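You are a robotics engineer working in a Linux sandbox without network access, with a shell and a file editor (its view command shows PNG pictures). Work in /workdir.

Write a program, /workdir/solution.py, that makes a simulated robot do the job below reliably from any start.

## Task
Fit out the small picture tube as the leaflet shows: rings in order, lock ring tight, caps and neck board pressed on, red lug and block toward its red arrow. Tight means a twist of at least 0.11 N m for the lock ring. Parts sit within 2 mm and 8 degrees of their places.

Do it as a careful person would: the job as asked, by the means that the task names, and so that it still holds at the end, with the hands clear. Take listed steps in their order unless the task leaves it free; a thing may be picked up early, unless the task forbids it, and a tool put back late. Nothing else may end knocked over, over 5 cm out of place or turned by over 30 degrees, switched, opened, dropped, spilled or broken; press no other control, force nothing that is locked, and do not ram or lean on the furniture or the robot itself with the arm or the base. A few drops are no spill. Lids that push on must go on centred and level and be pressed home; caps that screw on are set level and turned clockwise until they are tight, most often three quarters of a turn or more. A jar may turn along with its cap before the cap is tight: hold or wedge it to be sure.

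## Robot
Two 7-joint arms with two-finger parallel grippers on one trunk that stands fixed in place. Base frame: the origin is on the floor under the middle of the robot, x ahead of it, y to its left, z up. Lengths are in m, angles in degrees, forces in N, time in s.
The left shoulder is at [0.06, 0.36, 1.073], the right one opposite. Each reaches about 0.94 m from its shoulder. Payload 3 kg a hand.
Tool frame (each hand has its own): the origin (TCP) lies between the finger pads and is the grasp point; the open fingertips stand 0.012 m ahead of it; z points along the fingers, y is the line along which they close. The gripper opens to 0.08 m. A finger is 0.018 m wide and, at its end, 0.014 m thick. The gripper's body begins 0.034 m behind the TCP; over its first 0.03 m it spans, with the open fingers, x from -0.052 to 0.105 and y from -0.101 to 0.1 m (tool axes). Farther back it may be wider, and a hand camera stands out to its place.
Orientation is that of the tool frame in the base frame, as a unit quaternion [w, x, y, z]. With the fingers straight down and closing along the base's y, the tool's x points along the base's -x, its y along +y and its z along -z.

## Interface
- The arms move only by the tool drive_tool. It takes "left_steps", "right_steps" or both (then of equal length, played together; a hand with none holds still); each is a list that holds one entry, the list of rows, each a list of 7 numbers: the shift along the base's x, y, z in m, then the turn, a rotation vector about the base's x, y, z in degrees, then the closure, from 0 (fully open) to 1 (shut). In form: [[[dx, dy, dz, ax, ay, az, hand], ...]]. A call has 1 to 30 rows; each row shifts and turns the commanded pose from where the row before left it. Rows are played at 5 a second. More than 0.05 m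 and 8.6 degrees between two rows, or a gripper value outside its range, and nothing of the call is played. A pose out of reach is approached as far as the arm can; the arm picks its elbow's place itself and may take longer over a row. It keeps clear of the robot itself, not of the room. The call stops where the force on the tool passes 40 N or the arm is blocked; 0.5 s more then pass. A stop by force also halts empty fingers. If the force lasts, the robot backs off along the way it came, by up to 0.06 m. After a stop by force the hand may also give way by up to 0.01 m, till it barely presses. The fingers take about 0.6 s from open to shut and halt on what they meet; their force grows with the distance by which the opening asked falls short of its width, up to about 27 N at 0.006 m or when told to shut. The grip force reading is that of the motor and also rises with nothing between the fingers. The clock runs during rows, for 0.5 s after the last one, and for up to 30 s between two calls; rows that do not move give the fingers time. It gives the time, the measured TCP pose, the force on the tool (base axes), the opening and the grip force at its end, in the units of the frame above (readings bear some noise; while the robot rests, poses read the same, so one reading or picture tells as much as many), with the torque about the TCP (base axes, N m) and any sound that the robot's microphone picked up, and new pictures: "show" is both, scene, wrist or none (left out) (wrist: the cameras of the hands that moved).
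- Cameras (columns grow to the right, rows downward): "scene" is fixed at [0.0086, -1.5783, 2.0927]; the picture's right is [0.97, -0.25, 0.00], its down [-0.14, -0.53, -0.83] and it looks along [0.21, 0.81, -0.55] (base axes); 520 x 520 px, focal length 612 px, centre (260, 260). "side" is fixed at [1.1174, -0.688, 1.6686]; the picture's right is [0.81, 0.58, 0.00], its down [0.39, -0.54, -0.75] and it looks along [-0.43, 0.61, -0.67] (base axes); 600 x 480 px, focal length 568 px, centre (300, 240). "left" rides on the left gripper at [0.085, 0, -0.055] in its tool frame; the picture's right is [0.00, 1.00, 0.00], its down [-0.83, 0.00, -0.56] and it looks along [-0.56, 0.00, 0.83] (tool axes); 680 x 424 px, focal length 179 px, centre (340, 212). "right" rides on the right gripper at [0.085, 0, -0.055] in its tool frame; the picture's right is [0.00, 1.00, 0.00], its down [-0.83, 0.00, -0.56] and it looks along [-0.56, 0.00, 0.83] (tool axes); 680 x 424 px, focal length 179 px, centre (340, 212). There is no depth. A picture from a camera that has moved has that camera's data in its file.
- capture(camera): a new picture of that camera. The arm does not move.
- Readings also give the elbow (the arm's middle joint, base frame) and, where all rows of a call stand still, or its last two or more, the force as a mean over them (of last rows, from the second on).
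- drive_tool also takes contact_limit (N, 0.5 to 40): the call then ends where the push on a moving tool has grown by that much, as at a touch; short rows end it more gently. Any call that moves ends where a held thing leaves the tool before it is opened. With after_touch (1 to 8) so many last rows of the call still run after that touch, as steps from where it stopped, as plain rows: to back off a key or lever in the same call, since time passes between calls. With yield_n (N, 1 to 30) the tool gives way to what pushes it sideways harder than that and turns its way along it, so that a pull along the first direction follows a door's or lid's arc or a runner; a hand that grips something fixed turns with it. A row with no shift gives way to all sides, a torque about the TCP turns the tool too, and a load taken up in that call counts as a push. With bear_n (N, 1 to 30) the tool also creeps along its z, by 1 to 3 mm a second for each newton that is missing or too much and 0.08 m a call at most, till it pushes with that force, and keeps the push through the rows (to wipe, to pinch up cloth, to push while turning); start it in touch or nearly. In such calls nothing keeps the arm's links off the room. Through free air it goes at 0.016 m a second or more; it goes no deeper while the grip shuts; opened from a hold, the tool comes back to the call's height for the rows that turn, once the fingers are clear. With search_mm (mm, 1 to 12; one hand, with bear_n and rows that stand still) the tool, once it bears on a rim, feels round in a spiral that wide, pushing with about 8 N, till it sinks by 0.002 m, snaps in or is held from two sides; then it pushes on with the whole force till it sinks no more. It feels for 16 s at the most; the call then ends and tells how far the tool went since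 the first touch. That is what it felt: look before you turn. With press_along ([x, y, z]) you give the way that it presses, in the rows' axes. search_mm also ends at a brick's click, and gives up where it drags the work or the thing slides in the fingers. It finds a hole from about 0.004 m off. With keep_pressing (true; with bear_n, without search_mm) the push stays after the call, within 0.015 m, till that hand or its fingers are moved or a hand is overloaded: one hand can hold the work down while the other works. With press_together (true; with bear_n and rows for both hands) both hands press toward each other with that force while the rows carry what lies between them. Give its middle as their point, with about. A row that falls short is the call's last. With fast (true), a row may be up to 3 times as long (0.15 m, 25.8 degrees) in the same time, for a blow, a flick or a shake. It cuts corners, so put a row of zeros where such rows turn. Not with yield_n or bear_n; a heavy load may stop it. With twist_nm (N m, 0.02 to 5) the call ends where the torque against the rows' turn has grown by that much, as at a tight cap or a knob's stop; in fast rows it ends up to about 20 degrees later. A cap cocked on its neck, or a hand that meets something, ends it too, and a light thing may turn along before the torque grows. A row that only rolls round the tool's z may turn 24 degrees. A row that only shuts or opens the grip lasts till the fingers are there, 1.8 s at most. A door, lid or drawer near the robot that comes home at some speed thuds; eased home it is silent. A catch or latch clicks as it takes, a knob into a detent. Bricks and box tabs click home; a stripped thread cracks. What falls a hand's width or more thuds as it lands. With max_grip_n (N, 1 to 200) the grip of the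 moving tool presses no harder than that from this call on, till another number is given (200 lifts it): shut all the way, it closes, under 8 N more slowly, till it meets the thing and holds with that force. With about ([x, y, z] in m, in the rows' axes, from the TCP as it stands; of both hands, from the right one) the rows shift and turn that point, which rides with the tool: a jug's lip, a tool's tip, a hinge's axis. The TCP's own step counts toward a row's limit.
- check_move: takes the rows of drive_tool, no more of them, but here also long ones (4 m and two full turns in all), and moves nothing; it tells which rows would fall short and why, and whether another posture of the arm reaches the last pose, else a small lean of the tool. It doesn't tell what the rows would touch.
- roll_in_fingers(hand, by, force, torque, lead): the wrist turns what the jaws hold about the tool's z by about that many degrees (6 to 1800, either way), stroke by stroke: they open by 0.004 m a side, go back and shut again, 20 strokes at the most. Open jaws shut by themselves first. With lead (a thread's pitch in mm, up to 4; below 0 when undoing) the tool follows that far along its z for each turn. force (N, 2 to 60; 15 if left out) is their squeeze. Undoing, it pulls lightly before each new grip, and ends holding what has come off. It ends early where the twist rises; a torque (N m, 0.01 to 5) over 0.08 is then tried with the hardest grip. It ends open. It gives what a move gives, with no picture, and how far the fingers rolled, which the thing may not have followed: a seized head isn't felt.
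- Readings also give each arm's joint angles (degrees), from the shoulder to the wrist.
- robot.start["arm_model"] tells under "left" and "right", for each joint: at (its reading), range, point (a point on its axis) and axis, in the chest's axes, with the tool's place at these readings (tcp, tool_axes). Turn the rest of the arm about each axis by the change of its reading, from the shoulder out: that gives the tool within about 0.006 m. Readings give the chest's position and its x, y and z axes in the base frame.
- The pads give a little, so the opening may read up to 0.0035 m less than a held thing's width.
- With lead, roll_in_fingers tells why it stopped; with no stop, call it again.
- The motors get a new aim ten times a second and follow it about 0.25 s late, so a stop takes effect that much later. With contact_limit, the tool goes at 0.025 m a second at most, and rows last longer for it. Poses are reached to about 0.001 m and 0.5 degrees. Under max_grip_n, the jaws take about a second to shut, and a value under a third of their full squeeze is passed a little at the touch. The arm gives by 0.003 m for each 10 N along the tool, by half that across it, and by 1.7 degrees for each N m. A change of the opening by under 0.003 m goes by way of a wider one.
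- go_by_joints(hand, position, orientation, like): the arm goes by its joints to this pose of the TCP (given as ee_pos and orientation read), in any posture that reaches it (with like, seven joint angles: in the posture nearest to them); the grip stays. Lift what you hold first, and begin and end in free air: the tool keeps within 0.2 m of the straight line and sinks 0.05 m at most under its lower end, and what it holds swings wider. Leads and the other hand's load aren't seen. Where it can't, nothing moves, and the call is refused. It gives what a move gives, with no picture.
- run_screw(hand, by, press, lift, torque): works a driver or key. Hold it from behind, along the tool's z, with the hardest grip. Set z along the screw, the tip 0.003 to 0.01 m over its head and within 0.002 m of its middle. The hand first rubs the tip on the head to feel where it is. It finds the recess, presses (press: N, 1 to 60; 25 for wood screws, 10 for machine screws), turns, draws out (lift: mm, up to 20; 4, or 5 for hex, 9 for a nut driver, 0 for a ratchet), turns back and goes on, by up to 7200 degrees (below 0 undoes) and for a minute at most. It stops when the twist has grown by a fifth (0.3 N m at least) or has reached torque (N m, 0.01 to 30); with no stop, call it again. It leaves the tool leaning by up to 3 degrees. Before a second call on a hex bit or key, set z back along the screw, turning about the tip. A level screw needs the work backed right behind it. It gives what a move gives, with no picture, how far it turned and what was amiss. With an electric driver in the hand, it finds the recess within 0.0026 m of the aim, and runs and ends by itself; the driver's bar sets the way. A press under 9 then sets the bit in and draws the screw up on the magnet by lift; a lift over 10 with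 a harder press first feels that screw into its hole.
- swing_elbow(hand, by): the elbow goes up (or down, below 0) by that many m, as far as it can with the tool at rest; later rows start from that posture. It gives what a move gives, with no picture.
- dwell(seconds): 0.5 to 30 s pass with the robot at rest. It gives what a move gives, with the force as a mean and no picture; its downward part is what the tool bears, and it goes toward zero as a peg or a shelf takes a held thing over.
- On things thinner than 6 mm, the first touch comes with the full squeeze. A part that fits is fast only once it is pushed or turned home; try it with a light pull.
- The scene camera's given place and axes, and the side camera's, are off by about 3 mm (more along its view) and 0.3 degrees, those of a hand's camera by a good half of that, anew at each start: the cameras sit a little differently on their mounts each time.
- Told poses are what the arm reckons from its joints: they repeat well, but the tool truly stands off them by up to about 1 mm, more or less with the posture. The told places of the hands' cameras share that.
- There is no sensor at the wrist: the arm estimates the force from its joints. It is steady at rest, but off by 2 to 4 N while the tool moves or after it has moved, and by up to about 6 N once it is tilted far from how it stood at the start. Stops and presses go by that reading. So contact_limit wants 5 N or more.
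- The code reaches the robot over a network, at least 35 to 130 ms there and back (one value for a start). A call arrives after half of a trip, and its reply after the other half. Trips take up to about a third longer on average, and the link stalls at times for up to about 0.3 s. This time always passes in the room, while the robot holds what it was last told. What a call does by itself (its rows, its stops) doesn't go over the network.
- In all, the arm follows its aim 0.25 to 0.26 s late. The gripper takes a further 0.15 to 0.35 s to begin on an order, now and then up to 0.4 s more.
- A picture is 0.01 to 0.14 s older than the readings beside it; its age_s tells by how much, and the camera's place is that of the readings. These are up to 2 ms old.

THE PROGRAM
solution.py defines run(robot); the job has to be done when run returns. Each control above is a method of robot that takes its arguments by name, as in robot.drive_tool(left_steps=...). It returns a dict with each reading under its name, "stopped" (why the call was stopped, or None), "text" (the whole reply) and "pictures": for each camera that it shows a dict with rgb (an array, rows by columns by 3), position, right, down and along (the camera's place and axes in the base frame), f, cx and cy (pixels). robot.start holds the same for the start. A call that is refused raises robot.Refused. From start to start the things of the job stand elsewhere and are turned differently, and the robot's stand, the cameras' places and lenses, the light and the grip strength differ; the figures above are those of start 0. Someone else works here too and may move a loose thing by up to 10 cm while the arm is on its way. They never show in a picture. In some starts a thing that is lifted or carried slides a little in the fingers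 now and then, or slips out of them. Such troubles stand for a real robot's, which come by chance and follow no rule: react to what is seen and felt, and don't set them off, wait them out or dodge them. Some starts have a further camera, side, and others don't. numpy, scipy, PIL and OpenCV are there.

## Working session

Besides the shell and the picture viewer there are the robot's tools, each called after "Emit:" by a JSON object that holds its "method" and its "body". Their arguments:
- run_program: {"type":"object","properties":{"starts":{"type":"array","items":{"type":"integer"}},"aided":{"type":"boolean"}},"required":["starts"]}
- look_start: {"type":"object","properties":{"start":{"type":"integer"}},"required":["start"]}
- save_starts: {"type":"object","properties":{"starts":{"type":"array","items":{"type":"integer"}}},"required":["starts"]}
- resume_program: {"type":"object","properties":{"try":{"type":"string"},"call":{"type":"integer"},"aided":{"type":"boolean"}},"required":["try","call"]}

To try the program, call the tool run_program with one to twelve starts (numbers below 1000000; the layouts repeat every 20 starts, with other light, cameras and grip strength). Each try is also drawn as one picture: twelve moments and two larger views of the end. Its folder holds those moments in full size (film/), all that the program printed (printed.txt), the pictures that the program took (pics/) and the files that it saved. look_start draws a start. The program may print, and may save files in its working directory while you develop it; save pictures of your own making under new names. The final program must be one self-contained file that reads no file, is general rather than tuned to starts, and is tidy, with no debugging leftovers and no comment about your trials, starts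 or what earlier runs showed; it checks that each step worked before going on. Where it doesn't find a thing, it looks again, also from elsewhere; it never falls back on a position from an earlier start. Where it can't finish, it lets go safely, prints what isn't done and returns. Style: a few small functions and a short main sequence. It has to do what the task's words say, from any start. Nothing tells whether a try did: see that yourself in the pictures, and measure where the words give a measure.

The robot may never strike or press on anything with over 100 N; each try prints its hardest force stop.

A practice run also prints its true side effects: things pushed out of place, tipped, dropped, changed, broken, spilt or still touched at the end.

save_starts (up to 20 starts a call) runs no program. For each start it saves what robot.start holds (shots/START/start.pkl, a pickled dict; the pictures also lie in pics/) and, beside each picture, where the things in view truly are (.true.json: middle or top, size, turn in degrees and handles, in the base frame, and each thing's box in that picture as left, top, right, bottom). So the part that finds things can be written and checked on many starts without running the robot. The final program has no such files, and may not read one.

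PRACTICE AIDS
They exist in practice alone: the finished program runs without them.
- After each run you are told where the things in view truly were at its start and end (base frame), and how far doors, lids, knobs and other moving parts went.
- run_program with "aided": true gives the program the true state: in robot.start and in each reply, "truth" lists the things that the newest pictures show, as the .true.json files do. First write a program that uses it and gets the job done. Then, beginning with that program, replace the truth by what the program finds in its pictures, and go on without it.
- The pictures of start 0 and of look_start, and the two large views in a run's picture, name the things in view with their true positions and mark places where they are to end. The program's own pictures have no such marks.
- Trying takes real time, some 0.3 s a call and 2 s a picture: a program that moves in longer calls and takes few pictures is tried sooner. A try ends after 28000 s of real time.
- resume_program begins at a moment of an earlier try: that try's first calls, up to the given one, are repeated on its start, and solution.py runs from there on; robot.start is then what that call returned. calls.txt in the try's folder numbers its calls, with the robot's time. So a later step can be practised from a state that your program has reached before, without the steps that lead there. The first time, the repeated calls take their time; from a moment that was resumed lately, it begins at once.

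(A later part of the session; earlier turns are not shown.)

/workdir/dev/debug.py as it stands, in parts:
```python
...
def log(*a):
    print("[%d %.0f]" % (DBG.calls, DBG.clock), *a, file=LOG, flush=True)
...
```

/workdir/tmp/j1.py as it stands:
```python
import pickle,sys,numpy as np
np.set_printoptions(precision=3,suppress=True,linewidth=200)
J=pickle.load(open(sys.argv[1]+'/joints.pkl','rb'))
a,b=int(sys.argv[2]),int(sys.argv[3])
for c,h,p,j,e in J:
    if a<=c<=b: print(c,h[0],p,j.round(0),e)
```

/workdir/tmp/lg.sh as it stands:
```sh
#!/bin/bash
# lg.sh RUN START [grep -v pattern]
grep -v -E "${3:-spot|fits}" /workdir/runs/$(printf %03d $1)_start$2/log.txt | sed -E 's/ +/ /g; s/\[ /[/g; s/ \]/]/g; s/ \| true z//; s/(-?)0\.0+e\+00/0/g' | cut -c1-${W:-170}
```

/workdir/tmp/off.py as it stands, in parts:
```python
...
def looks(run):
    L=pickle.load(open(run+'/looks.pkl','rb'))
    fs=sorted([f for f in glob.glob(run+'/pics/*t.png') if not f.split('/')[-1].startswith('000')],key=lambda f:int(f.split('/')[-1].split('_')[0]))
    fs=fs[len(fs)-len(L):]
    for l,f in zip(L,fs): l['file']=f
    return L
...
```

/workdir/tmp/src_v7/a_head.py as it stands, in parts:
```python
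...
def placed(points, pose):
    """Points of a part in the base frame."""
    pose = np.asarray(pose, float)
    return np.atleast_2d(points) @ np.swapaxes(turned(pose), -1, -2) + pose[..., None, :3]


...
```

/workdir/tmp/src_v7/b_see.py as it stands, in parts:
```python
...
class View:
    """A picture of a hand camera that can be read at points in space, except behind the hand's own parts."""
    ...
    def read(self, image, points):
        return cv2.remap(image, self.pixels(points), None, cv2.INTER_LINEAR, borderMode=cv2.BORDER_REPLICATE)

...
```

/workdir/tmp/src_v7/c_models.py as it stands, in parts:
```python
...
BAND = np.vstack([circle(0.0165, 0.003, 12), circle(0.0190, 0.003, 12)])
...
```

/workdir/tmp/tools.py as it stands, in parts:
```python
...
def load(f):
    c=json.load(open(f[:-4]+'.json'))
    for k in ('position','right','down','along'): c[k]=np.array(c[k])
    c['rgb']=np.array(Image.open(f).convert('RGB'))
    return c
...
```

View /workdir/tmp/a.png

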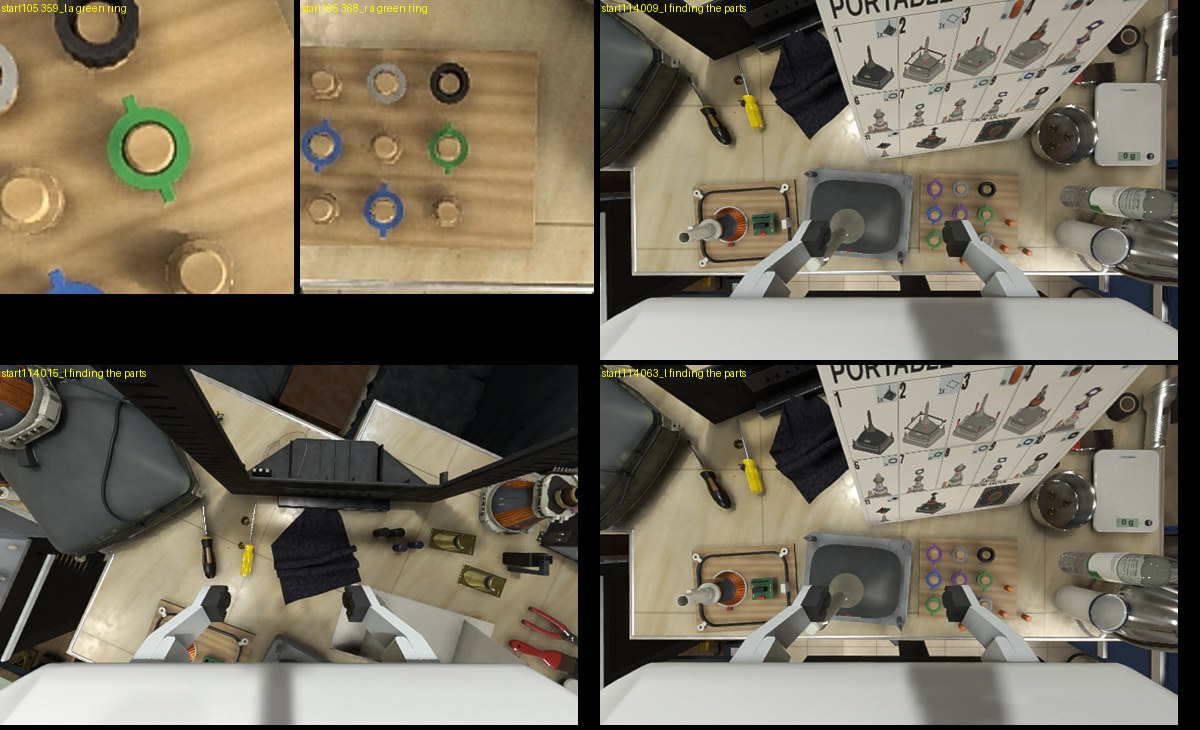

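```bash
cd /workdir && W=200 tmp/lg.sh 32 96 "fits|spot|tube tube" | grep -B2 "TROUBLE"; python3 tmp/j1.py runs/032_start114 97 104; grep -l "passed its limit" runs/0{2,3}*/log.txt | tr '\n' ' '; echo; grep -h -m1 "spot tube" runs/0{26,28,32}_start*/log.txt | awk '{print $5,$6,$7,$(NF)}' | tr -d '[' | sort | awk '{printf "%s | ",$0}'
cat > tmp/hue.py <<'E'
exec(open('/workdir/tmp/off.py').read())
import re
out=[]
for run in sorted(glob.glob('runs/02[68]_start*')+glob.glob('runs/032_start*')):
    L={l['call']:l for l in looks(run)}
    seen=set()
    for line in open(run+'/log.txt'):
        m=re.match(r'\[(\d+) \d+\] spot (green|blue|purple) \[([^\]]*)\] ([\d.]+)',line)
        if not m: continue
        c,kind,pose,score=int(m[1]),m[2],np.array(m[3].split(),float),float(m[4])
        key=(kind,L[c]['hand'],round(L[c]['place'][2],1),round(pose[0],1),round(pose[1],1))
        if key in seen: continue
        seen.add(key)
        pic=load(L[c]['file']); v=View.__new__(View); v.place=L[c]['place']; v.axes=np.array([pic[k] for k in ("right","down","along")]); v.f,v.centre=pic['f'],np.array([pic['cx'],pic['cy']])-0.5
        rgb=cv2.GaussianBlur(np.float32(pic['rgb']),(0,0),0.7)
        h=np.log(np.median(v.read(rgb,placed(BAND,pose)[None])[0],0)+7); w=np.log(np.median(rgb[385:420,100:580].reshape(-1,3),0)+7)
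        out.append((run[5:],c,kind,L[c]['hand'],v.place[2],score,h[0]-h[1],h[2]-h[1],w[0]-w[1],w[2]-w[1]))
pickle.dump(out,open('tmp/hue.pkl','wb'))
for kind in ('green','blue','purple'):
  for near in (True,False):
    a=np.array([o[5:] for o in out if o[2]==kind and (o[4]<1.25)==near])
    print(kind,'near' if near else 'far',len(a),'mean',a[:,1:3].mean(0),'sd',a[:,1:3].std(0),'min',a[:,1:3].min(0),'max',a[:,1:3].max(0),'corr %.2f'%np.corrcoef(a[:,1:3].T)[0,1],'wb sd',(a[:,1:3]-a[:,3:5]).std(0))
print([ (o[:3],o[5],np.round(o[6:8],2)) for o in out if o[5]<0.53])
E
python3 tmp/hue.py
```

```text
[75 133] >> r stopped in row 6 (right hand): touch [0.7632 -0.3607 0.9283 90.1046 -44.1743] [0. 1.2 0.4]
[76 134] >> r stopped in row 2 (right hand): touch [0.7632 -0.3606 0.9281 90.0851 -44.2047] [0.8 1.7 2.2]
[76 134] TROUBLE a cap the fingers came down on something
--
[167 304] >> r stopped in row 6 (right hand): touch [0.7069 -0.3707 0.925 89.644 -44.0988] [-0.6 1.9 0.]
[168 305] >> r stopped in row 2 (right hand): touch [0.7064 -0.3702 0.9249 89.687 -43.8736] [-0.7 1.8 0.5]
[168 305] TROUBLE a cap the fingers came down on something
--
[195 353] >> r stopped in row 5 (right hand): touch [0.7047 -0.3693 0.9305 -74.5466 26.0601] [0. 2.4 0.6]
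[196 354] >> r stopped in row 3 (right hand): touch [0.7045 -0.3694 0.9305 -74.7612 26.086] [-4.1 -0.1 1.3]
[196 354] TROUBLE a cap the fingers came down on something
97 l [  0.559   0.349   1.042 -94.711  10.069] [   7.   -6.   -9.  130.   11.   58. -102.] [0.111 0.366 1.396]
99 l [  0.558   0.349   1.007 -94.626  10.321] [   7.   -3.   -9.  132.   12.   53. -104.] [0.125 0.365 1.393]
100 l [  0.558   0.349   0.981 -94.712  10.23 ] [   7.   -1.   -9.  134.   13.   49. -105.] [0.138 0.363 1.39 ]
101 l [  0.558   0.35    0.98  -94.719  10.146] [   7.   -1.   -9.  134.   13.   49. -105.] [0.138 0.363 1.39 ]
102 l [  0.557   0.35    1.005 -94.719  10.146] [   7.   -3.   -9.  133.   12.   52. -104.] [0.125 0.365 1.393]
103 l [  0.557   0.35    1.2   -94.577  10.218] [  7. -11.  -9. 112.   9.  80. -98.] [0.079 0.37  1.399]
104 l [   0.508    0.227    1.228 -174.919  -34.012] [  22.  -34.   -2.  139.  -21.   45. -143.] [-0.037  0.401  1.382]
runs/024_start36/log.txt runs/025_start44/log.txt runs/027_start11/log.txt runs/028_start95/log.txt runs/029_start3/log.txt runs/030_start14/log.txt runs/032_start114/log.txt 
 0.536 0.132 0.93 |  0.5418 0.1345 0.87 |  0.5563 0.2127 0.72 |  0.571 0.166 0.79 |  0.573 0.1647 0.92 |  0.606 0.1822 0.93 |  0.671 0.2312 0.88 |  0.6745 0.2263 0.92 |  0.675 0.2828 0.92 |  0.6765 0.227 0.91 |  0.683 0.2305 0.78 |  0.6863 0.252 0.76 |  0.6865 0.252 0.77 |  0.687 0.2513 0.73 |  0.6878 0.2535 0.72 |  0.6925 0.19 0.85 |  0.704 0.1328 0.91 |  0.7043 0.1338 0.90 |  0.7268 0.2295 0.73 |  0.74 0.2297 0.82 |  0.7408 0.231 0.83 |  0.744 0.1185 0.67 |  0.7485 0.1182 0.73 |  0.7648 0.1295 0.68 |  0.7728 0.2238 0.91 |  0.7745 0.2213 0.90 |  0.8265 0.1402 0.58 |  0.8275 0.1403 0.56 |  0.9055 0.431 0.60 | 0.6778 0.2395 0.9 0.92 | 0.6778 0.2405 0.9 0.92 | 0.7675 0.097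 0.9 0.60 | 0.768 0.0977 0.9 0.70 | 0.7798 0.219 0.9 0.82 | 0.7802 0.2188 0.9 0.86 | 0.7802 0.22 0.9 0.85 | green near 68 mean [-0.5707 -0.5015] sd [0.0349 0.05  ] min [-0.6417 -0.6276] max [-0.4584 -0.3065] corr 0.14 wb sd [0.0322 0.0285]
green far 72 mean [-0.3021 -0.438 ] sd [0.0528 0.0549] min [-0.4178 -0.5895] max [-0.1795 -0.2843] corr -0.09 wb sd [0.0432 0.0371]
blue near 64 mean [-0.3677  0.5002] sd [0.0398 0.0309] min [-0.4383  0.4387] max [-0.2655  0.5673] corr -0.27 wb sd [0.0331 0.0237]
blue far 70 mean [-0.1262  0.3367] sd [0.0484 0.0423] min [-0.2629  0.2559] max [-0.0346  0.4488] corr -0.49 wb sd [0.0363 0.0287]
purple near 66 mean [0.3693 0.5787] sd [0.0423 0.0427] min [0.2529 0.4461] max [0.4526 0.6646] corr 0.33 wb sd [0.0398 0.0376]
purple far 66 mean [0.2879 0.3569] sd [0.0435 0.0509] min [0.1876 0.2492] max [0.3951 0.4788] corr 0.13 wb sd [0.0308 0.0378]
[(('026_start66', 22, 'green'), 0.5, array([-0.18, -0.49], dtype=float32)), (('026_start66', 22, 'blue'), 0.41, array([-0.04,  0.27], dtype=float32)), (('028_start84', 22, 'blue'), 0.48, array([-0.06,  0.26], dtype=float32)), (('032_start102', 21, 'blue'), 0.52, array([-0.03,  0.34], dtype=float32)), (('032_start102', 21, 'blue'), 0.51, array([-0.05,  0.33], dtype=float32)), (('032_start103', 18, 'purple'), 0.44, array([0.19, 0.26], dtype=float32)), (('032_start105', 291, 'green'), 0.47, array([-0.56, -0.6 ], dtype=float32)), (('032_start105', 317, 'green'), 0.42, array([-0.61, -0.63], dtype=float32))]
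```

```bash
cd /workdir && wc -l src/*.py && cat src/a_head.py src/b_see.py
```

```text
  107 src/a_head.py
  105 src/b_see.py
  162 src/c_models.py
  229 src/d_hand.py
  136 src/e_plan.py
  323 src/f_job.py
  451 src/g_steps.py
   35 src/h_main.py
 1548 total
"""Fits out the small picture tube: coil, caps, yoke, rings, lock ring and neck board.

A part's pose is (x, y, z, yaw, pitch), with z at its underside. The tool's pose has the
same form; at a pitch below 0 the camera leads and looks down past the fingers.
"""
import itertools
from contextlib import suppress
from functools import partial
from types import SimpleNamespace

import cv2
import numpy as np
from scipy.spatial.transform import Rotation

TABLE, BOARD = 0.900, 0.908
NECK_TOP, SLEEVE_TOP, COLLAR_TOP = 1.162, 1.117, 1.080
COIL_SEAT, CAP_SEAT, YOKE_SEAT = 0.960, 0.968, 1.022
RING_REST, RING_PITCH, PEG_TOP, OVER_NECK = 0.918, 0.0029, 0.922, NECK_TOP + 0.012
LOCK_REST, LOCK_GRIP, LUG_TOP, LUG_RADIUS = 1.110, 1.1125, 1.033, 0.055
PLATE = 0.015  # height of the neck board's plate, whichever way up it lies
FREE_THREAD = 1000  # degrees that the lock ring turns before it nears the stack
POSTS = np.array([(x, y, 0) for x in (-0.119, 0.119) for y in (-0.095, 0.095)])
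RING_ORDER = ["purple", "purple", "grey", "green", "green", "grey", "blue", "blue", "black"]


class Trouble(Exception):
    """A step did not work out."""


# ---------------------------------------------------------------- geometry

def wrap(angle, period=360):
    return (angle + period / 2) % period - period / 2


def heading(vector):
    return np.degrees(np.arctan2(vector[..., 1], vector[..., 0]))


def apart(one, other):
    return np.linalg.norm(one[:2] - other[:2])


def unit(vectors):
    return vectors / np.linalg.norm(vectors, axis=-1, keepdims=True)


def turned(pose):
    """Rotation matrices of poses."""
    yaw, pitch = np.radians(pose[..., 3]), np.radians(pose[..., 4])
    c, s, cp, sp = np.cos(yaw), np.sin(yaw), np.cos(pitch), np.sin(pitch)
    rows = [[c * cp, -s, -c * sp], [s * cp, c, -s * sp], [sp, 0 * c, cp]]
    return np.moveaxis(np.array(rows), (0, 1), (-2, -1))


def placed(points, pose):
    """Points of a part in the base frame."""
    pose = np.asarray(pose, float)
    return np.atleast_2d(points) @ np.swapaxes(turned(pose), -1, -2) + pose[..., None, :3]


def on_tool(points, pose):
    """Points of the tool frame in the base frame."""
    return placed(np.multiply(points, (-1, 1, -1)), pose)


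def circle(radius, z, n=24, x=0, y=0):
    a = np.linspace(0, 2 * np.pi, n, endpoint=False)
    return np.c_[x + radius * np.cos(a), y + radius * np.sin(a), np.full(n, z)]


def frame(half_x, half_y, z, n=7, share=0.7):
    """Points along the four sides of a rectangle, short of its corners."""
    t = np.linspace(-share, share, n)
    return np.array([(u * half_x, v * half_y, z) for s in (-1, 1) for a in t for u, v in ((a, s), (s, a))])


def lattice(*axes):
    return np.stack(np.meshgrid(*axes, indexing="ij"), -1).reshape(-1, len(axes))


def moved(pose, shift=(0, 0, 0), up=0.0, yaw=0.0):
    return pose + np.array([shift[0], shift[1], shift[2] + up, yaw, 0])


def level(pose):
    return pose * (1, 1, 1, 1, 0)


def backed(poses, distance, up=0.0):
    """Poses shifted along their yaw, which takes a tool away from its camera's side."""
    return moved(poses, up=up) + distance * turned(level(poses))[..., 0] @ np.eye(3, 5)


def combined(parts, hold):
    """Tool poses that hold level parts at the given poses; hold is the tool's pose in the part's frame."""
    parts = np.asarray(parts, float)
    return np.concatenate([placed(hold[:3], parts)[..., 0, :], parts[..., 3:] + hold[3:]], -1)


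def all_round(pose, step=15):
    return np.array([moved(pose, yaw=yaw) for yaw in np.arange(0, 360, step)])


def seen_from(part, tool):
    """The hold that the tool has on the part."""
    return np.r_[(tool - part)[:3] @ turned(part), (tool - part)[3:]]


# ---------------------------------------------------------------- seeing

HUES = {  # log(red / green), log(blue / green); then their spreads
    "purple": ((0.35, 0.45), (0.17, 0.22)), "blue": ((-0.28, 0.42), (0.22, 0.22)),
    "green": ((-0.42, -0.40), (0.24, 0.22)), "orange": ((0.62, -0.78), (0.20, 0.28)),
    "red": ((0.85, -0.12), (0.28, 0.18)),
}


def ramp(value, low, high):
    return np.clip((value - low) / (high - low), 0, 1)


def colour_maps(rgb):
    """How well each pixel matches each colour. Shades of grey are told by their surroundings."""
    def tone(image):
        red, green, blue = np.log(image + 7.0).transpose(2, 0, 1)
        return np.dstack([red - green, blue - green]), (red + green + blue) / 3
    (hue, light), (hue_around, light_around) = tone(rgb), tone(cv2.medianBlur(np.uint8(rgb), 51))
    maps = {name: np.exp(-0.5 * (((hue - mean) / spread) ** 2).sum(2)) for name, (mean, spread) in HUES.items()}
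    cooler, aside = ((hue - hue_around) @ way for way in ((-0.45, 0.89), (0.89, 0.45)))
    pale = ramp(cooler, 0.02, 0.12) * ramp(cooler, 0.6, 0.4) * np.exp(-50 * aside ** 2)
    maps["grey"] = pale * ramp(light - light_around, -0.8, -0.4)
    maps["white"] = ramp(light - light_around, 0.1, 0.45)
    maps["black"] = ramp(light - light_around, -0.3, -0.9)
    coolness = hue[..., 1] - hue[..., 0]
    maps["dark"] = ramp(light - np.median(light[:260, 150:530]), 0, -0.5)
    maps["cool"] = ramp(coolness - np.percentile(coolness[:260, 150:530], 30), 0.05, 0.3)
    return {name: np.float32(image) for name, image in maps.items()}


class View:
    """A picture of a hand camera that can be read at points in space, except behind the hand's own parts."""

    def __init__(self, picture, place, own_parts=()):
        self.place = place
        self.axes = np.array([picture[k] for k in ("right", "down", "along")])
        self.f, self.centre = picture["f"], np.array([picture["cx"], picture["cy"]]) - 0.5
        self.rgb = cv2.GaussianBlur(np.float32(picture["rgb"]), (0, 0), 0.7)
        self.maps = colour_maps(self.rgb)
        for corners in own_parts:
            outline = cv2.convexHull(np.int32(self.pixels(corners)))
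            cv2.fillConvexPoly(self.rgb, outline, [np.nan] * 3)
            for image in self.maps.values():
                cv2.fillConvexPoly(image, outline, 0)

    def pixels(self, points):
        local = np.float32((points - self.place) @ self.axes.T)
        return np.float32(self.centre + self.f * local[..., :2] / np.maximum(local[..., 2:], 1e-3))

    def read(self, image, points):
        return cv2.remap(image, self.pixels(points), None, cv2.INTER_LINEAR, borderMode=cv2.BORDER_REPLICATE)

    def on_plane(self, point, height):
        """Where the line of sight through the point is at that height."""
        return self.place + (point - self.place) * (height - self.place[2]) / (point[2] - self.place[2])


def colour_score(views, cues):
    """How well a part matches at poses; a cue is a colour, points that have it and points that lack it."""
    def share(colour, points, poses):
        return np.mean([view.read(view.maps[colour], placed(points, poses)).mean(1) for view in views], 0)
    return lambda poses: np.exp(np.mean([np.log(np.maximum(share(colour, has, poses) - share(colour, lacks, poses), 0.02))
                                         for colour, has, lacks in cues], 0))


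def contrast(view, inner, outer):
    a, b = view.read(view.rgb, inner), view.read(view.rgb, outer)
    return np.nan_to_num(np.tanh(2 * np.linalg.norm(a - b, axis=2) / (a + b + 50).mean(2))).mean(1)


def edge_score(views, edges):
    """How much contrast there is across the (inner, outer) point pairs of a part at poses."""
    inner, outer = (np.vstack(side) for side in zip(*edges))
    return lambda poses: np.mean([contrast(view, placed(inner, poses), placed(outer, poses)) for view in views], 0)


def search(score, pose, span, step):
    """The best pose within span of the given one, and its score."""
    span, step = np.array(span, float), np.array(step, float)
    for _ in range(6):
        grid = pose + lattice(*[d * np.arange(-round(s / d), round(s / d) + 1) for s, d in zip(span, step)])
        scores = np.concatenate([score(part) for part in np.array_split(grid, len(grid) // 4000 + 1)])
        pose, span, step = grid[scores.argmax()], step * (span > 0), step / 2
    return pose, scores.max()


def rim(radius, z, width=0.0007, **where):
    return circle(radius - width, z, **where), circle(radius + width, z, **where)


def near_rim(radius, z, n):
    """The half of a rim that faces along x."""
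    return [points[points[:, 0] > 0.0001] for points in rim(radius, z, n=n)]


def flanks(radius, low, high, n, width=0.0007):
    """The two sides of an upright cylinder that is seen from along x."""
    return [lattice([0], (-r, r), np.linspace(low, high, n)) for r in (radius - width, radius + width)]


def border(half_x, half_y, z, width=0.0015, **how):
    return frame(half_x - width, half_y - width, z, **how), frame(half_x + width, half_y + width, z, **how)
```

```bash
cd /workdir && cat src/c_models.py
```

```text
def spot(x, y, z, radius=0.002):
    return circle(radius, z, 4, x, y)


RINGS = ("purple", "green", "blue", "grey", "black")
BAND = np.vstack([circle(0.0165, 0.003, 12), circle(0.0190, 0.003, 12)])
WIRE = frame(0.118, 0.094, 0.004, 4)
EYELETS = np.vstack([circle(0.0065, 0.007, 4, x, y) for x, y, _ in POSTS])
AROUND_TUBE = frame(0.155, 0.131, 0, 2)
ARROW = [("red", spot(0, -0.066, 0.086, 0.003), spot(0, -0.066, 0.086, 0.02))]
LUG = [("red", spot(0, -0.055, 0.010), lattice((-0.014, 0.014), [-0.055], [0.010]))]
LOOKS = {  # cues, height at rest, grid step, span of yaw, step of yaw, least score
    "tube": ([("dark", frame(0.098, 0.074, 0.062, 2), AROUND_TUBE), ("cool", frame(0.126, 0.102, 0.028, 3), AROUND_TUBE),
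              ("white", circle(0.004, 0.262, 4), circle(0.025, 0.262, 6))], TABLE, 0.008, 90, 12, 0.55),
    "coil": ([("black", WIRE, frame(0.106, 0.082, 0.004, 2)), ("black", WIRE, frame(0.130, 0.106, 0.004, 2)),
              ("white", EYELETS, frame(0.106, 0.082, 0.004, 2))], BOARD, 0.005, 90, 4, 0.35),
    "yoke": ([("orange", circle(0.039, 0.012), circle(0.060, 0, 12)),
              ("black", circle(0.005, 0.094, 8), circle(0.015, 0.094, 12))], BOARD, 0.005, 0, 1, 0.33),
    "board": ([("green", frame(0.024, 0.024, 0.016, 3, 1), frame(0.036, 0.036, 0.016, 3)),
               ("green", frame(0.024, 0.024, 0.016, 3, 1), lattice((-0.01, 0, 0.01), [0], [0.029])),
               ("red", spot(0, -0.021, 0.022), spot(0, 0.021, 0.016))], BOARD, 0.005, 180, 15, 0.22),
    "fallen board": ([("green", circle(0.021, 0, 16), circle(0.048, 0, 16))], BOARD + PLATE, 0.005, 0, 1, 0.2),
    "cap": ([("orange", circle(0.0035, 0.008, 8), circle(0.019, 0.008, 12))], TABLE, 0.004, 0, 1, 0.3),
    **{colour: ([(colour, BAND, circle(0.007, 0.003, 8)), (colour, BAND, circle(0.027, 0.003, 12))],
                RING_REST, 0.003, 0, 1, 0.6 if colour == "grey" else 0.45) for colour in RINGS},
}
GIRTH = {"tube": 0.11, "coil": 0, "yoke": 0.055, "board": 0.035, "cap": 0.022}


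def thickness(colour):
    return 0.011 if colour == "black" else 0.003


def spot_part(view, kind, near, radius, known):
    """The pose of a part within radius of near that is none of the known ones, or None."""
    cues, height, step, yaw_span, yaw_step, least = LOOKS[kind]
    match, height = colour_score([view], cues), near[2] if len(near) > 2 else height
    taken = [(view.on_plane(part.pose[:3], height), GIRTH.get(part.kind, 0.02)) for part in known
             if kind != "coil" and (kind in RINGS or part.kind not in RINGS)]

    def score(poses):
        free = [np.linalg.norm(poses[:, :3] - place, axis=1) > girth for place, girth in taken]
        return match(poses) * np.all(free, axis=0)
    pose, best = search(score, np.array([*near[:2], height, 0, 0]),
                        (radius, radius, 0, yaw_span, 0), (step, step, 1, yaw_step, 1))
    debug_fit("spot", kind, pose, best)  #dbg
    return pose if best > least else None


def funnel(grown):
    """The outline of the tube's funnel, a superellipse."""
    ring = circle(1, 0, 40)
    size = (abs(ring[:, 0] / 0.1112) ** 4.32 + abs(ring[:, 1] / 0.0872) ** 4.32) ** (-1 / 4.32)
    return ring * (size + grown)[:, None] + (0, 0, 0.05)


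NECK_TOP_CUES, NECK_RIM = [("white", circle(0.005, 0.262, 8), circle(0.0105, 0.255, 12))], [rim(0.0076, 0.261)]
YOKE_RIM_CUES = [("orange", circle(0.041, 0.132), circle(0.054, 0.122)),
                 ("white", circle(0.0478, 0.125, 36), circle(0.054, 0.122))]
YOKE_RIM = [rim(0.0462, 0.126, n=48)]
EDGES = {
    "tube": [*NECK_RIM, (funnel(-0.0015), funnel(0.0015)), border(0.137, 0.113, 0.026)],
    "coil": [rim(radius, 0.0075, n=12, x=x, y=y) for x, y, _ in POSTS for radius in (0.004, 0.009)],
    "yoke": [rim(0.0462, 0.004), rim(0.0278, 0.048), rim(0.0105, 0.096)],
    "board": [border(0.028, 0.028, 0.016, 0.0008), border(0.015, 0.006, 0.029, 0.0008, n=3)],
    **{colour: [rim(0.021, 0.003), rim(0.0145, 0.003)] for colour in RINGS},
    "black": [rim(0.0207, 0.011), rim(0.0130, 0.004)],
}
PIN_EDGES = [rim(0.003, 0.012, n=12), flanks(0.003, 0.002, 0.010, 4), near_rim(0.0038, -0.0005, 12),
             rim(0.009, -0.0005), flanks(0.009, -0.007, -0.002, 3), near_rim(0.009, -0.008, 16)]
EYELET_TOP = np.delete(circle(0.0065, -0.0005, 12), (5, 6, 7), 0)
PIN_SHAFT = np.vstack([spot(0, 0, z, 0.0015) for z in (0.002, 0.006, 0.010)])
CAP_END = np.vstack([circle(r, 0.0081, n) for r, n in ((0.00075, 3), (0.0019, 8), (0.003, 12))])[:, [2, 0, 1]] + (0, 0, 0.008)
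TABS = np.array([(x, y, 0.003) for x in (-0.027, -0.024, 0.024, 0.027) for y in (-0.001, 0.001)])


def outline_score(views, colour, height, *radii):
    """How well a cylinder's outline matches at poses; a radius below 0 is that of its bore."""
    def score(poses):
        axis, total = turned(poses)[:, None, :, 2], 0
        for view, radius in itertools.product(views, radii):
            outward = Rotation.align_vectors([poses[0, :3] - view.place], [(0, 0, 1)])[0].apply(circle(1, 0, 20))
            along = (axis * outward).sum(2, keepdims=True)
            end = poses[:, None, :3] + height / 2 * (np.tanh(7 * along) * axis + (0, 0, 1))
            edge = end + radius * unit(outward - along * axis)
            for reach in (0.0008, 0.002):
                inner, outer = (view.read(view.maps[colour], edge + side * reach * outward) for side in (-1, 1))
                total = total + (np.sqrt(inner) - np.sqrt(outer)).mean(1)
        return total / len(views) / len(radii) / 2
    return score


def cap_score(views):
    """How well a cap matches at poses; at a pitch of 90 it lies, with its mouth along the yaw."""
    return outline_score(views, "orange", 0.0162, 0.0078)


def best_yaw(views, cues, pose, span=180, step=3):
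    return search(colour_score(views, cues), pose, (0, 0, 0, span, 0), (1, 1, 1, step, 1))


def shade(view, pose, point, beside):
    """How bright a point of a part is, against one beside it."""
    here, there = (view.read(view.rgb, placed(spot(*place, 0.0012), pose)[None])[..., 0].mean() for place in (point, beside))
    return here / there


def hollowness(view, pose):
    """How dark and uneven the end of a lying cap is that faces along the yaw."""
    light = np.log(view.rgb + 7)
    _, evenness = search(lambda poses: -np.nan_to_num(view.read(light, placed(CAP_END, poses)).std(1).mean(1), nan=1),
                         pose, (0.002, 0.002, 0, 0, 0), (0.001, 0.001, 1, 1, 1))
    return -evenness / shade(view, pose, (0.0085, 0, 0.010), (0, 0, 0.016))


def fit_stray(views, colour, rough):
    """The pose of a ring that may lie at any height and lean, from views all round it, and how well they bear it out."""
    outline = outline_score(views, colour, thickness(colour), 0.021, -0.0145)
    pose, _ = search(colour_score(views, LOOKS[colour][0]), rough * (1, 1, 1, 0, 0),
                     (0.02, 0.02, 0.024, 0, 0), (0.004, 0.004, 0.004, 1, 1))
    flat, leaning = (search(outline, pose, (0.002, 0.002, 0.006, 2 * lean, lean), (0.002, 0.002, 0.002, 20, 8))
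                     for lean in (0, 48))
    debug_fit("stray", colour, *(flat if flat[1] > 0.85 * leaning[1] else leaning))  #dbg
    return flat if flat[1] > 0.85 * leaning[1] else leaning


def fit_plate(views, rough):
    """The pose of the middle of a fallen neck board's plate, how well the views bear it out, and whether its socket is up."""
    green = colour_score(views, [("green", *border(0.028, 0.028, 0, 0.003))])
    pose, score = search(green, level(rough), (0.008, 0.008, 0.012, 90, 48), (0.004, 0.004, 0.004, 15, 16))
    pose, _ = search(edge_score(views, [border(0.028, 0.028, 0, 0.0008)]), pose,
                     (0.002, 0.002, 0.002, 4, 4), (0.001, 0.001, 0.001, 2, 2))
    socket, bare = (np.nanmedian([view.read(view.rgb, placed(points, pose)[None]) for view in views])
                    for points in (circle(0.011, 0.0145), frame(0.024, 0.024, 0)))
    log("plate", pose, "%.2f %.2f %.2f" % (score, socket, bare))  #dbg
    return pose if abs(pose[4]) > 12 else level(pose), score, socket > 1.35 * bare


def refine(views, kind, rough):
    """The exact pose of a part that the first view showed at about rough, and how well the last view bears it out."""
    fits = []
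    for height in {TABLE, BOARD, RING_REST if kind in RINGS else PEG_TOP if kind == "cap" else rough[2]}:
        start = np.array([*views[0].on_plane(rough[:3], height), *rough[3:]])
        if kind == "cap":
            fits += [search(cap_score(views), start * (1, 1, 1, 0, 0) + (0, 0, 0, 0, pitch),
                            (0.004, 0.004, 0, pitch, 0), (0.002, 0.002, 1, 15, 1)) for pitch in (0, 90)]
        else:
            fits.append(search(edge_score(views, EDGES[kind]), start,
                               (0.005, 0.005, 0, {"coil": 2, "board": 8}.get(kind, 0), 0), (0.001, 0.001, 1, 1, 1)))
    debug_fits(fits)  #dbg
    pose, _ = max(fits, key=lambda fit: fit[1] + 0.05 * (fit[0][4] == 90))  # a lying cap's outline is less distinct
    last = cap_score(views[-1:]) if kind == "cap" else edge_score(views[-1:], EDGES[kind])
    pose, score = search(last, pose, (0.001, 0.001, 0, 0, 0), (0.0005, 0.0005, 1, 1, 1))
    if kind == "yoke":
        pose, _ = best_yaw(views, LUG, pose)
    if kind == "cap" and not pose[4]:
        log("top", shade(views[-1], pose, (0, 0, 0.017), (0.0055, 0, 0.017)))  #dbg
        pose[4] = 180 * (shade(views[-1], pose, (0, 0, 0.017), (0.0055, 0, 0.017)) < 0.6)
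    debug_fit("fine", kind, pose, score)  #dbg
    return pose, score
```

```bash
cd /workdir && cat src/f_job.py
```

```text
# ---------------------------------------------------------------- finding and carrying parts

class Job:
    """The hands, the part that is being carried and what is known of the things on the table."""

    def __init__(self, robot):
        self.hands = [Hand(robot, "left"), Hand(robot, "right")]
        self.tube, self.tray, self.board_place, self.parts, self.surroundings = None, None, None, [], []
        self.way, self.last_way, self.mishaps = None, None, []
        self.lug, self.free_thread = 0, FREE_THREAD

    def loose(self, kind):
        return [part for part in self.parts if part.kind == kind and not part.fitted]

    def rings(self, fitted=False):
        return [part for part in self.parts if part.kind in RINGS and part.fitted == fitted]

    def things(self, without=None):
        """What the hands have to keep clear of."""
        left_out = [without, *self.rings(fitted=True)]
        return [thing for thing in self.parts + self.surroundings if thing not in left_out]

    def pegs(self):
        return [thing for thing in self.surroundings if thing.kind == "peg"]

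    def bare_strip(self):
        """Places on the part of the rings' tray that has no pegs."""
        places = placed(lattice(np.linspace(-0.07, 0.05, 5), [-0.13], [0]), self.tray.pose)
        return [np.r_[place[:2], BOARD, 0, 0] for place in places]

    def other(self, hand):
        return self.hands[hand is self.hands[0]]

    def on_tube(self, height, place=(0, 0, 0)):
        return np.array([*placed(place, self.tube.pose)[0, :2], height, self.tube.pose[3], 0])

    def move_tube(self, pose):
        for part in self.parts:
            if part.fitted:
                part.pose = combined(pose, seen_from(self.tube.pose, part.pose))
        self.tube.pose = pose


class Thing:
    """Something on the table."""

    def __init__(self, kind, pose=(0, 0, 0, 0, 0)):
        self.kind, self.pose, self.fitted, self.disturbed = kind, np.array(pose, float), False, False


def with_camera_at(place, yaw, pitch):
    pose = np.array([0, 0, 0, yaw, pitch], float)
    return moved(pose, place - on_tool(CAMERA, pose)[0])


def overlook(job, place, hand=None):
    """A view straight down on the place, from above everything."""
    hand = hand or min(job.hands, key=lambda hand: np.linalg.norm(hand.shoulder[:2] - place[:2]))
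    job.other(hand).park()
    hand.closure = 0
    hand.travel(with_camera_at((*place[:2], 1.32), heading(place[:2] - hand.shoulder[:2]) + 180 + 20 * hand.side, -34))
    return hand.look()


def find(job, parts, near, radius):
    """Gives the parts their rough poses; what isn't near the expected place is looked for all over the table."""
    lookouts = [(near[:2] + shift, near[:2], radius) for shift in ((-0.04, 0), (-0.12, 0.1), (-0.12, -0.1))]
    lookouts += [(place, place + (0.1, 0), 0.25) for place in lattice((0.5, 0.68), (0.15, -0.15, 0.45))]
    missing = list(parts)
    for place, middle, reach in lookouts:
        view = overlook(job, place)
        for part in list(missing):
            pose = spot_part(view, part.kind, middle, reach, [other for other in job.parts if other not in missing])
            if pose is not None:
                part.pose = pose
                missing.remove(part)
        if not missing:
            return
    raise Trouble("not found: " + ", ".join(part.kind for part in missing))


def measure_tube(job):
    """Takes the tube's exact pose from right above its neck, and gives that view."""
    probe = Thing("tube", job.tube.pose)
    for _ in range(3):
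        view, rough = overlook(job, probe.pose), probe.pose
        pose, _ = search(colour_score([view], LOOKS["tube"][0]), rough, (0.024, 0.024, 0, 12, 0), (0.004, 0.004, 1, 4, 1))
        probe.pose, score = search(edge_score([view], EDGES["tube"]), pose, (0.006, 0.006, 0, 6, 0), (0.001, 0.001, 1, 1, 1))
        debug_fit("tube", "tube", probe.pose, score)  #dbg
        if score < 0.2:
            probe.pose = spot_part(view, "tube", rough, 0.15, [])
            if probe.pose is None:
                break
            probe.pose[3] = rough[3] + wrap(probe.pose[3] - rough[3], 180)
        elif np.linalg.norm((probe.pose - rough)[:2]) < 0.012:
            job.move_tube(probe.pose)
            return view
    raise Trouble("the tube's pose is unclear")


def find_tube(job):
    """The red arrow tells the tube's two sides apart."""
    job.tube = Thing("tube")
    job.parts = [job.tube]
    find(job, [job.tube], np.array([0.68, 0.15]), 0.3)
    view = measure_tube(job)
    job.tube.pose, score = max((best_yaw([view], ARROW, moved(job.tube.pose, yaw=turn), 0) for turn in HALF_TURN),
                               key=lambda fit: fit[1])
    log("arrow", score)  #dbg
    if score < 0.1:
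        raise Trouble("the red arrow isn't to be seen")


def survey(job):
    """Finds the tube and all the parts; beyond them the hands keep away, for unknown things stand there."""
    find_tube(job)
    for kinds, side in ((RING_ORDER + ["cap"] * 4, -0.28), (["yoke", "coil", "board"], 0.3)):
        job.parts += map(Thing, kinds)
        find(job, job.parts[-len(kinds):], job.tube.pose[:2] + (0, side), 0.3)
    job.board_place, rings = job.loose("board")[0].pose, np.array([ring.pose for ring in job.rings()])
    rows = [wrap(heading(one - other), 90) for one, other in itertools.combinations(rings, 2) if apart(one, other) < 0.08]
    job.tray = Thing("tray", (*np.median(rings[:, :2], 0), BOARD - 0.005, np.median(rows), 0))
    right = min(rings[:, 1].min() - 0.19, *(cap.pose[1] - 0.035 for cap in job.loose("cap")))
    job.surroundings = [Thing("table", (0, 0, TABLE - 0.005, 0, 0)), job.tray, *(Thing("peg", ring) for ring in rings),
                        Thing("clutter", (0, right, TABLE, 0, 0)), Thing("leaflet", (rings[:, 0].max() + 0.1, 0, TABLE, 0, 0))]
    log("tray", job.tray.pose)  #dbg


def approach(job, hand, pose):
    """Takes the empty hand to the pose: straight if that is near and clear, else over the top."""
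    change = hand.unwound(pose) - hand.aim
    crowd = crowding(*arm_balls(hand, between(hand.aim, hand.aim + change, 0.02, 5), 0.08), job.things())
    near = np.linalg.norm(change[:2]) < 0.2 and abs(change[3]) < 100
    (hand.go if near and crowd.max() < max(crowd[0], crowd[-1]) + 0.1 else hand.travel)(pose)


def look_from(job, way, places):
    """A view of the way's part from the easiest of the places."""
    hand, grasp = way.hand, grasp_pose(way)
    job.other(hand).park()
    hand.closure = 0
    poses = np.array([with_camera_at(place, grasp[3] + turn, pitch) for place in places
                      for turn in range(-180, 180, 30) for pitch in (-18, -36)])
    sight, toward = way.part.pose[:3] - on_tool(CAMERA, poses)[:, 0], on_tool(TOWARD_FINGERS, poses)[:, 0] - poses[:, :3]
    hidden = (sight * toward).sum(1) > 0
    cost = effort(job, hand, poses, 0.08) + 20 * hidden + abs(hand.roll(poses) - hand.roll(grasp)) / 200
    approach(job, hand, poses[cost.argmin()])
    return hand.look()


def look_round(job, way):
    return [look_from(job, way, [place]) for place in circle(0.06, way.part.pose[2] + 0.15, 3, *way.part.pose[:2])]


def grasp_pose(way):
    return combined(stance(way.part, way.turn), way.hold)


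def on_peg(ring):
    return abs(ring.pose[2] - RING_REST) < 0.005 and not ring.pose[4]


def on_strip(job, cap):
    return min(apart(cap.pose, place) for place in job.bare_strip()) < 0.025


def face_mouth(job, way):
    """Turns a lying cap's yaw toward its mouth."""
    cap, ends = way.part, []
    for turn in HALF_TURN:
        pose = moved(level(cap.pose), yaw=turn)
        view = look_from(job, way, placed(lattice([0.1], (-0.03, 0.03), [0.17]), pose))
        ends.append(hollowness(view, pose))
    log("mouth", ends)  #dbg
    cap.pose[3] += 180 * (ends[1] > ends[0])


def inspect_ring(job, way, views, score):
    """Completes a ring's pose: one that may be off its peg is looked at from all round, and the tabs nearby are found."""
    ring = way.part
    ring.disturbed |= score < 0.3 or not on_peg(ring) or min(apart(peg.pose, ring.pose) for peg in job.pegs()) > 0.008
    if ring.disturbed:
        views = look_round(job, way)
        ring.pose, score = fit_stray(views, ring.kind, ring.pose)
    if on_peg(ring):
        ring.pose[2] = RING_REST
    for other in job.rings() if ring.disturbed else [ring]:
        if other.kind in HUES and not other.pose[4] and apart(other.pose, ring.pose) < 0.07:
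            other.pose, _ = best_yaw(views, [(other.kind, TABS, TABS[:, [1, 0, 2]])], other.pose, 90)
    return score


VIEWPOINTS = {"coil": circle(0.05, 0.3, 6), "yoke": circle(0.05, 0.25, 6), "cap": lattice((-0.03, 0.03), (-0.08, 0.08), [0.17])}


def examine(job, way):
    """Looks at the part from above and from just over the grasp, and tells whether it is there."""
    hand, part, grasp = way.hand, way.part, grasp_pose(way)
    places = placed(VIEWPOINTS.get(part.kind, circle(0.05, 0.19, 6)), np.r_[part.pose[:3], grasp[3], 0])
    views = [look_from(job, way, places)]
    rough = spot_part(views[0], part.kind, part.pose, 0.025, [other for other in job.parts if other is not part])
    if rough is None:
        return False
    approach(job, hand, moved(grasp, up=0.04))
    views.append(hand.look())
    yaw = rough[3] if part.kind in ("coil", "board") else part.pose[3]
    part.pose, score = refine(views, part.kind, np.array([*rough[:3], yaw, 0]))
    if part.kind in RINGS:
        score = inspect_ring(job, way, views, score)
    return score > (0.35 if part.kind == "cap" else 0.2)


def lies_as_before(part, before):
    """Writes the part's pose in the form that is nearest to the earlier one, and tells whether the two agree."""
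    is_round = part.kind in ("cap", "grey", "black") and part.pose[4] in (0, 180)
    turn = wrap(part.pose[3] - before[3], 1 if is_round else 360 if part.kind in ("yoke", "board") else 180)
    leaning = part.kind in RINGS and part.pose[4] != 0
    if leaning:
        part.pose[4] *= np.cos(np.radians(part.pose[3] - before[3] - turn))
    part.pose[3] = before[3] + turn
    return np.all(abs(part.pose - before) < (0.015, 0.015, 0.005 if part.kind in RINGS else 0.009, 30 if leaning else 15, 10))


def settle_on_way(job, choose):
    """The way that choose gives, once its part has been seen to lie as that way assumes."""
    for _ in range(6):
        way = choose()
        part, before = way.part, way.part.pose
        log("way", part.kind, way.grip, way.hand.name, "%.1f" % way.cost, grasp_pose(way), combined(way.target, way.hold))  #dbg
        if way.cost > MOST_EFFORT:
            find(job, [part], part.pose, 0.13)
            raise Trouble("no hand gets at the part safely")
        if not examine(job, way):
            find(job, [part], part.pose, 0.13)
        elif not lies_as_before(part, before):
            if part.kind == "cap" and part.pose[4] == 90 and on_strip(job, part):
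                face_mouth(job, way)
        elif effort(job, way.hand, grasp_pose(way)[None], way.width + FINGER_ROOM, part)[0] < 1.5 * way.taking + 1:
            return way
    raise Trouble("the part doesn't stay where it was seen")


def take(job, choose):
    return pick_up(job, settle_on_way(job, choose))


def pick_up(job, way):
    """Grips and lifts the way's part, from just over it."""
    hand, grasp = way.hand, grasp_pose(way)
    hand.closure = 1 - (way.width + FINGER_ROOM) / 0.08
    hand.settle(moved(grasp, up=0.028))
    way.part.disturbed = True
    if hand.feel(grasp) and hand.feel(grasp) and hand.pose[2] > grasp[2] + 0.005:
        raise Trouble("the fingers came down on something")
    hand.grip(0, force=6 if way.grip and way.part.kind in RINGS else 200)
    job.way = job.last_way = way
    log("took", hand.pose - hand.unwound(grasp), hand.read("finger_gap"))  #dbg
    check_grip(way)
    hand.drive(between(hand.aim, moved(hand.aim, up=0.025), 0.01))
    return way


def check_grip(way):
    if way.part.kind == "fallen board": log("gap", way.hand.read("finger_gap"))  #dbg
    if not min(way.width - 0.006, 0.036) < way.hand.read("finger_gap") < way.width + 0.003:
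        raise Trouble("the part isn't in the fingers as it should be")


def carry(way, pose):
    """Takes the held part over the top, till the tool is at the pose."""
    way.hand.travel(pose, way.hold[2] + 0.012)
    check_grip(way)


def release(job, fitted=True):
    """Opens the fingers round the carried part, which stays at its target, and lifts them off it."""
    way, job.way = job.way, None
    way.hand.grip(way.width + FINGER_ROOM)
    way.part.pose, way.part.fitted = way.target, fitted
    way.hand.go(moved(way.hand.aim, up=0.025))


def set_down(job, pose):
    """Sets the carried part down loose, with the tool at the pose."""
    way = job.way
    if apart(way.hand.aim, pose) > 0.04 or abs(wrap(way.hand.aim[3] - pose[3])) > 20:
        carry(way, moved(pose, up=0.025))
    way.hand.settle(moved(pose, up=0.025))
    if way.hand.feel(pose):
        way.hand.feel(pose)
    release(job, fitted=False)


def let_go(job):
    """Sets a part that is still in the fingers back where it came from, and frees both hands."""
    way = job.way
    if way and way.hand.holds():
        way.target = way.part.pose
        set_down(job, grasp_pose(way))
    job.way = None
    for hand in job.hands:
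        hand.grip(min(hand.read("finger_gap") + FINGER_ROOM, 0.08))
        hand.park()


def start_afresh(job):
    """Frees the hands, and sees where the tube is and where a part that has left the fingers lies."""
    way = job.way
    for ring in job.rings():
        ring.disturbed |= any(apart(hand.pose, ring.pose) < 0.15 for hand in job.hands)
    lost_at = way.hand.pose if way and not way.hand.holds() else None
    if lost_at is not None and way.part.kind in RINGS and apart(lost_at, job.tube.pose) < 0.012:
        release(job)
        lost_at = None
    let_go(job)
    if job.surroundings:
        measure_tube(job)
    if lost_at is not None:
        if way.part.kind == "board":
            way.part.kind = "fallen board"
        find(job, [way.part], lost_at, 0.15)
```

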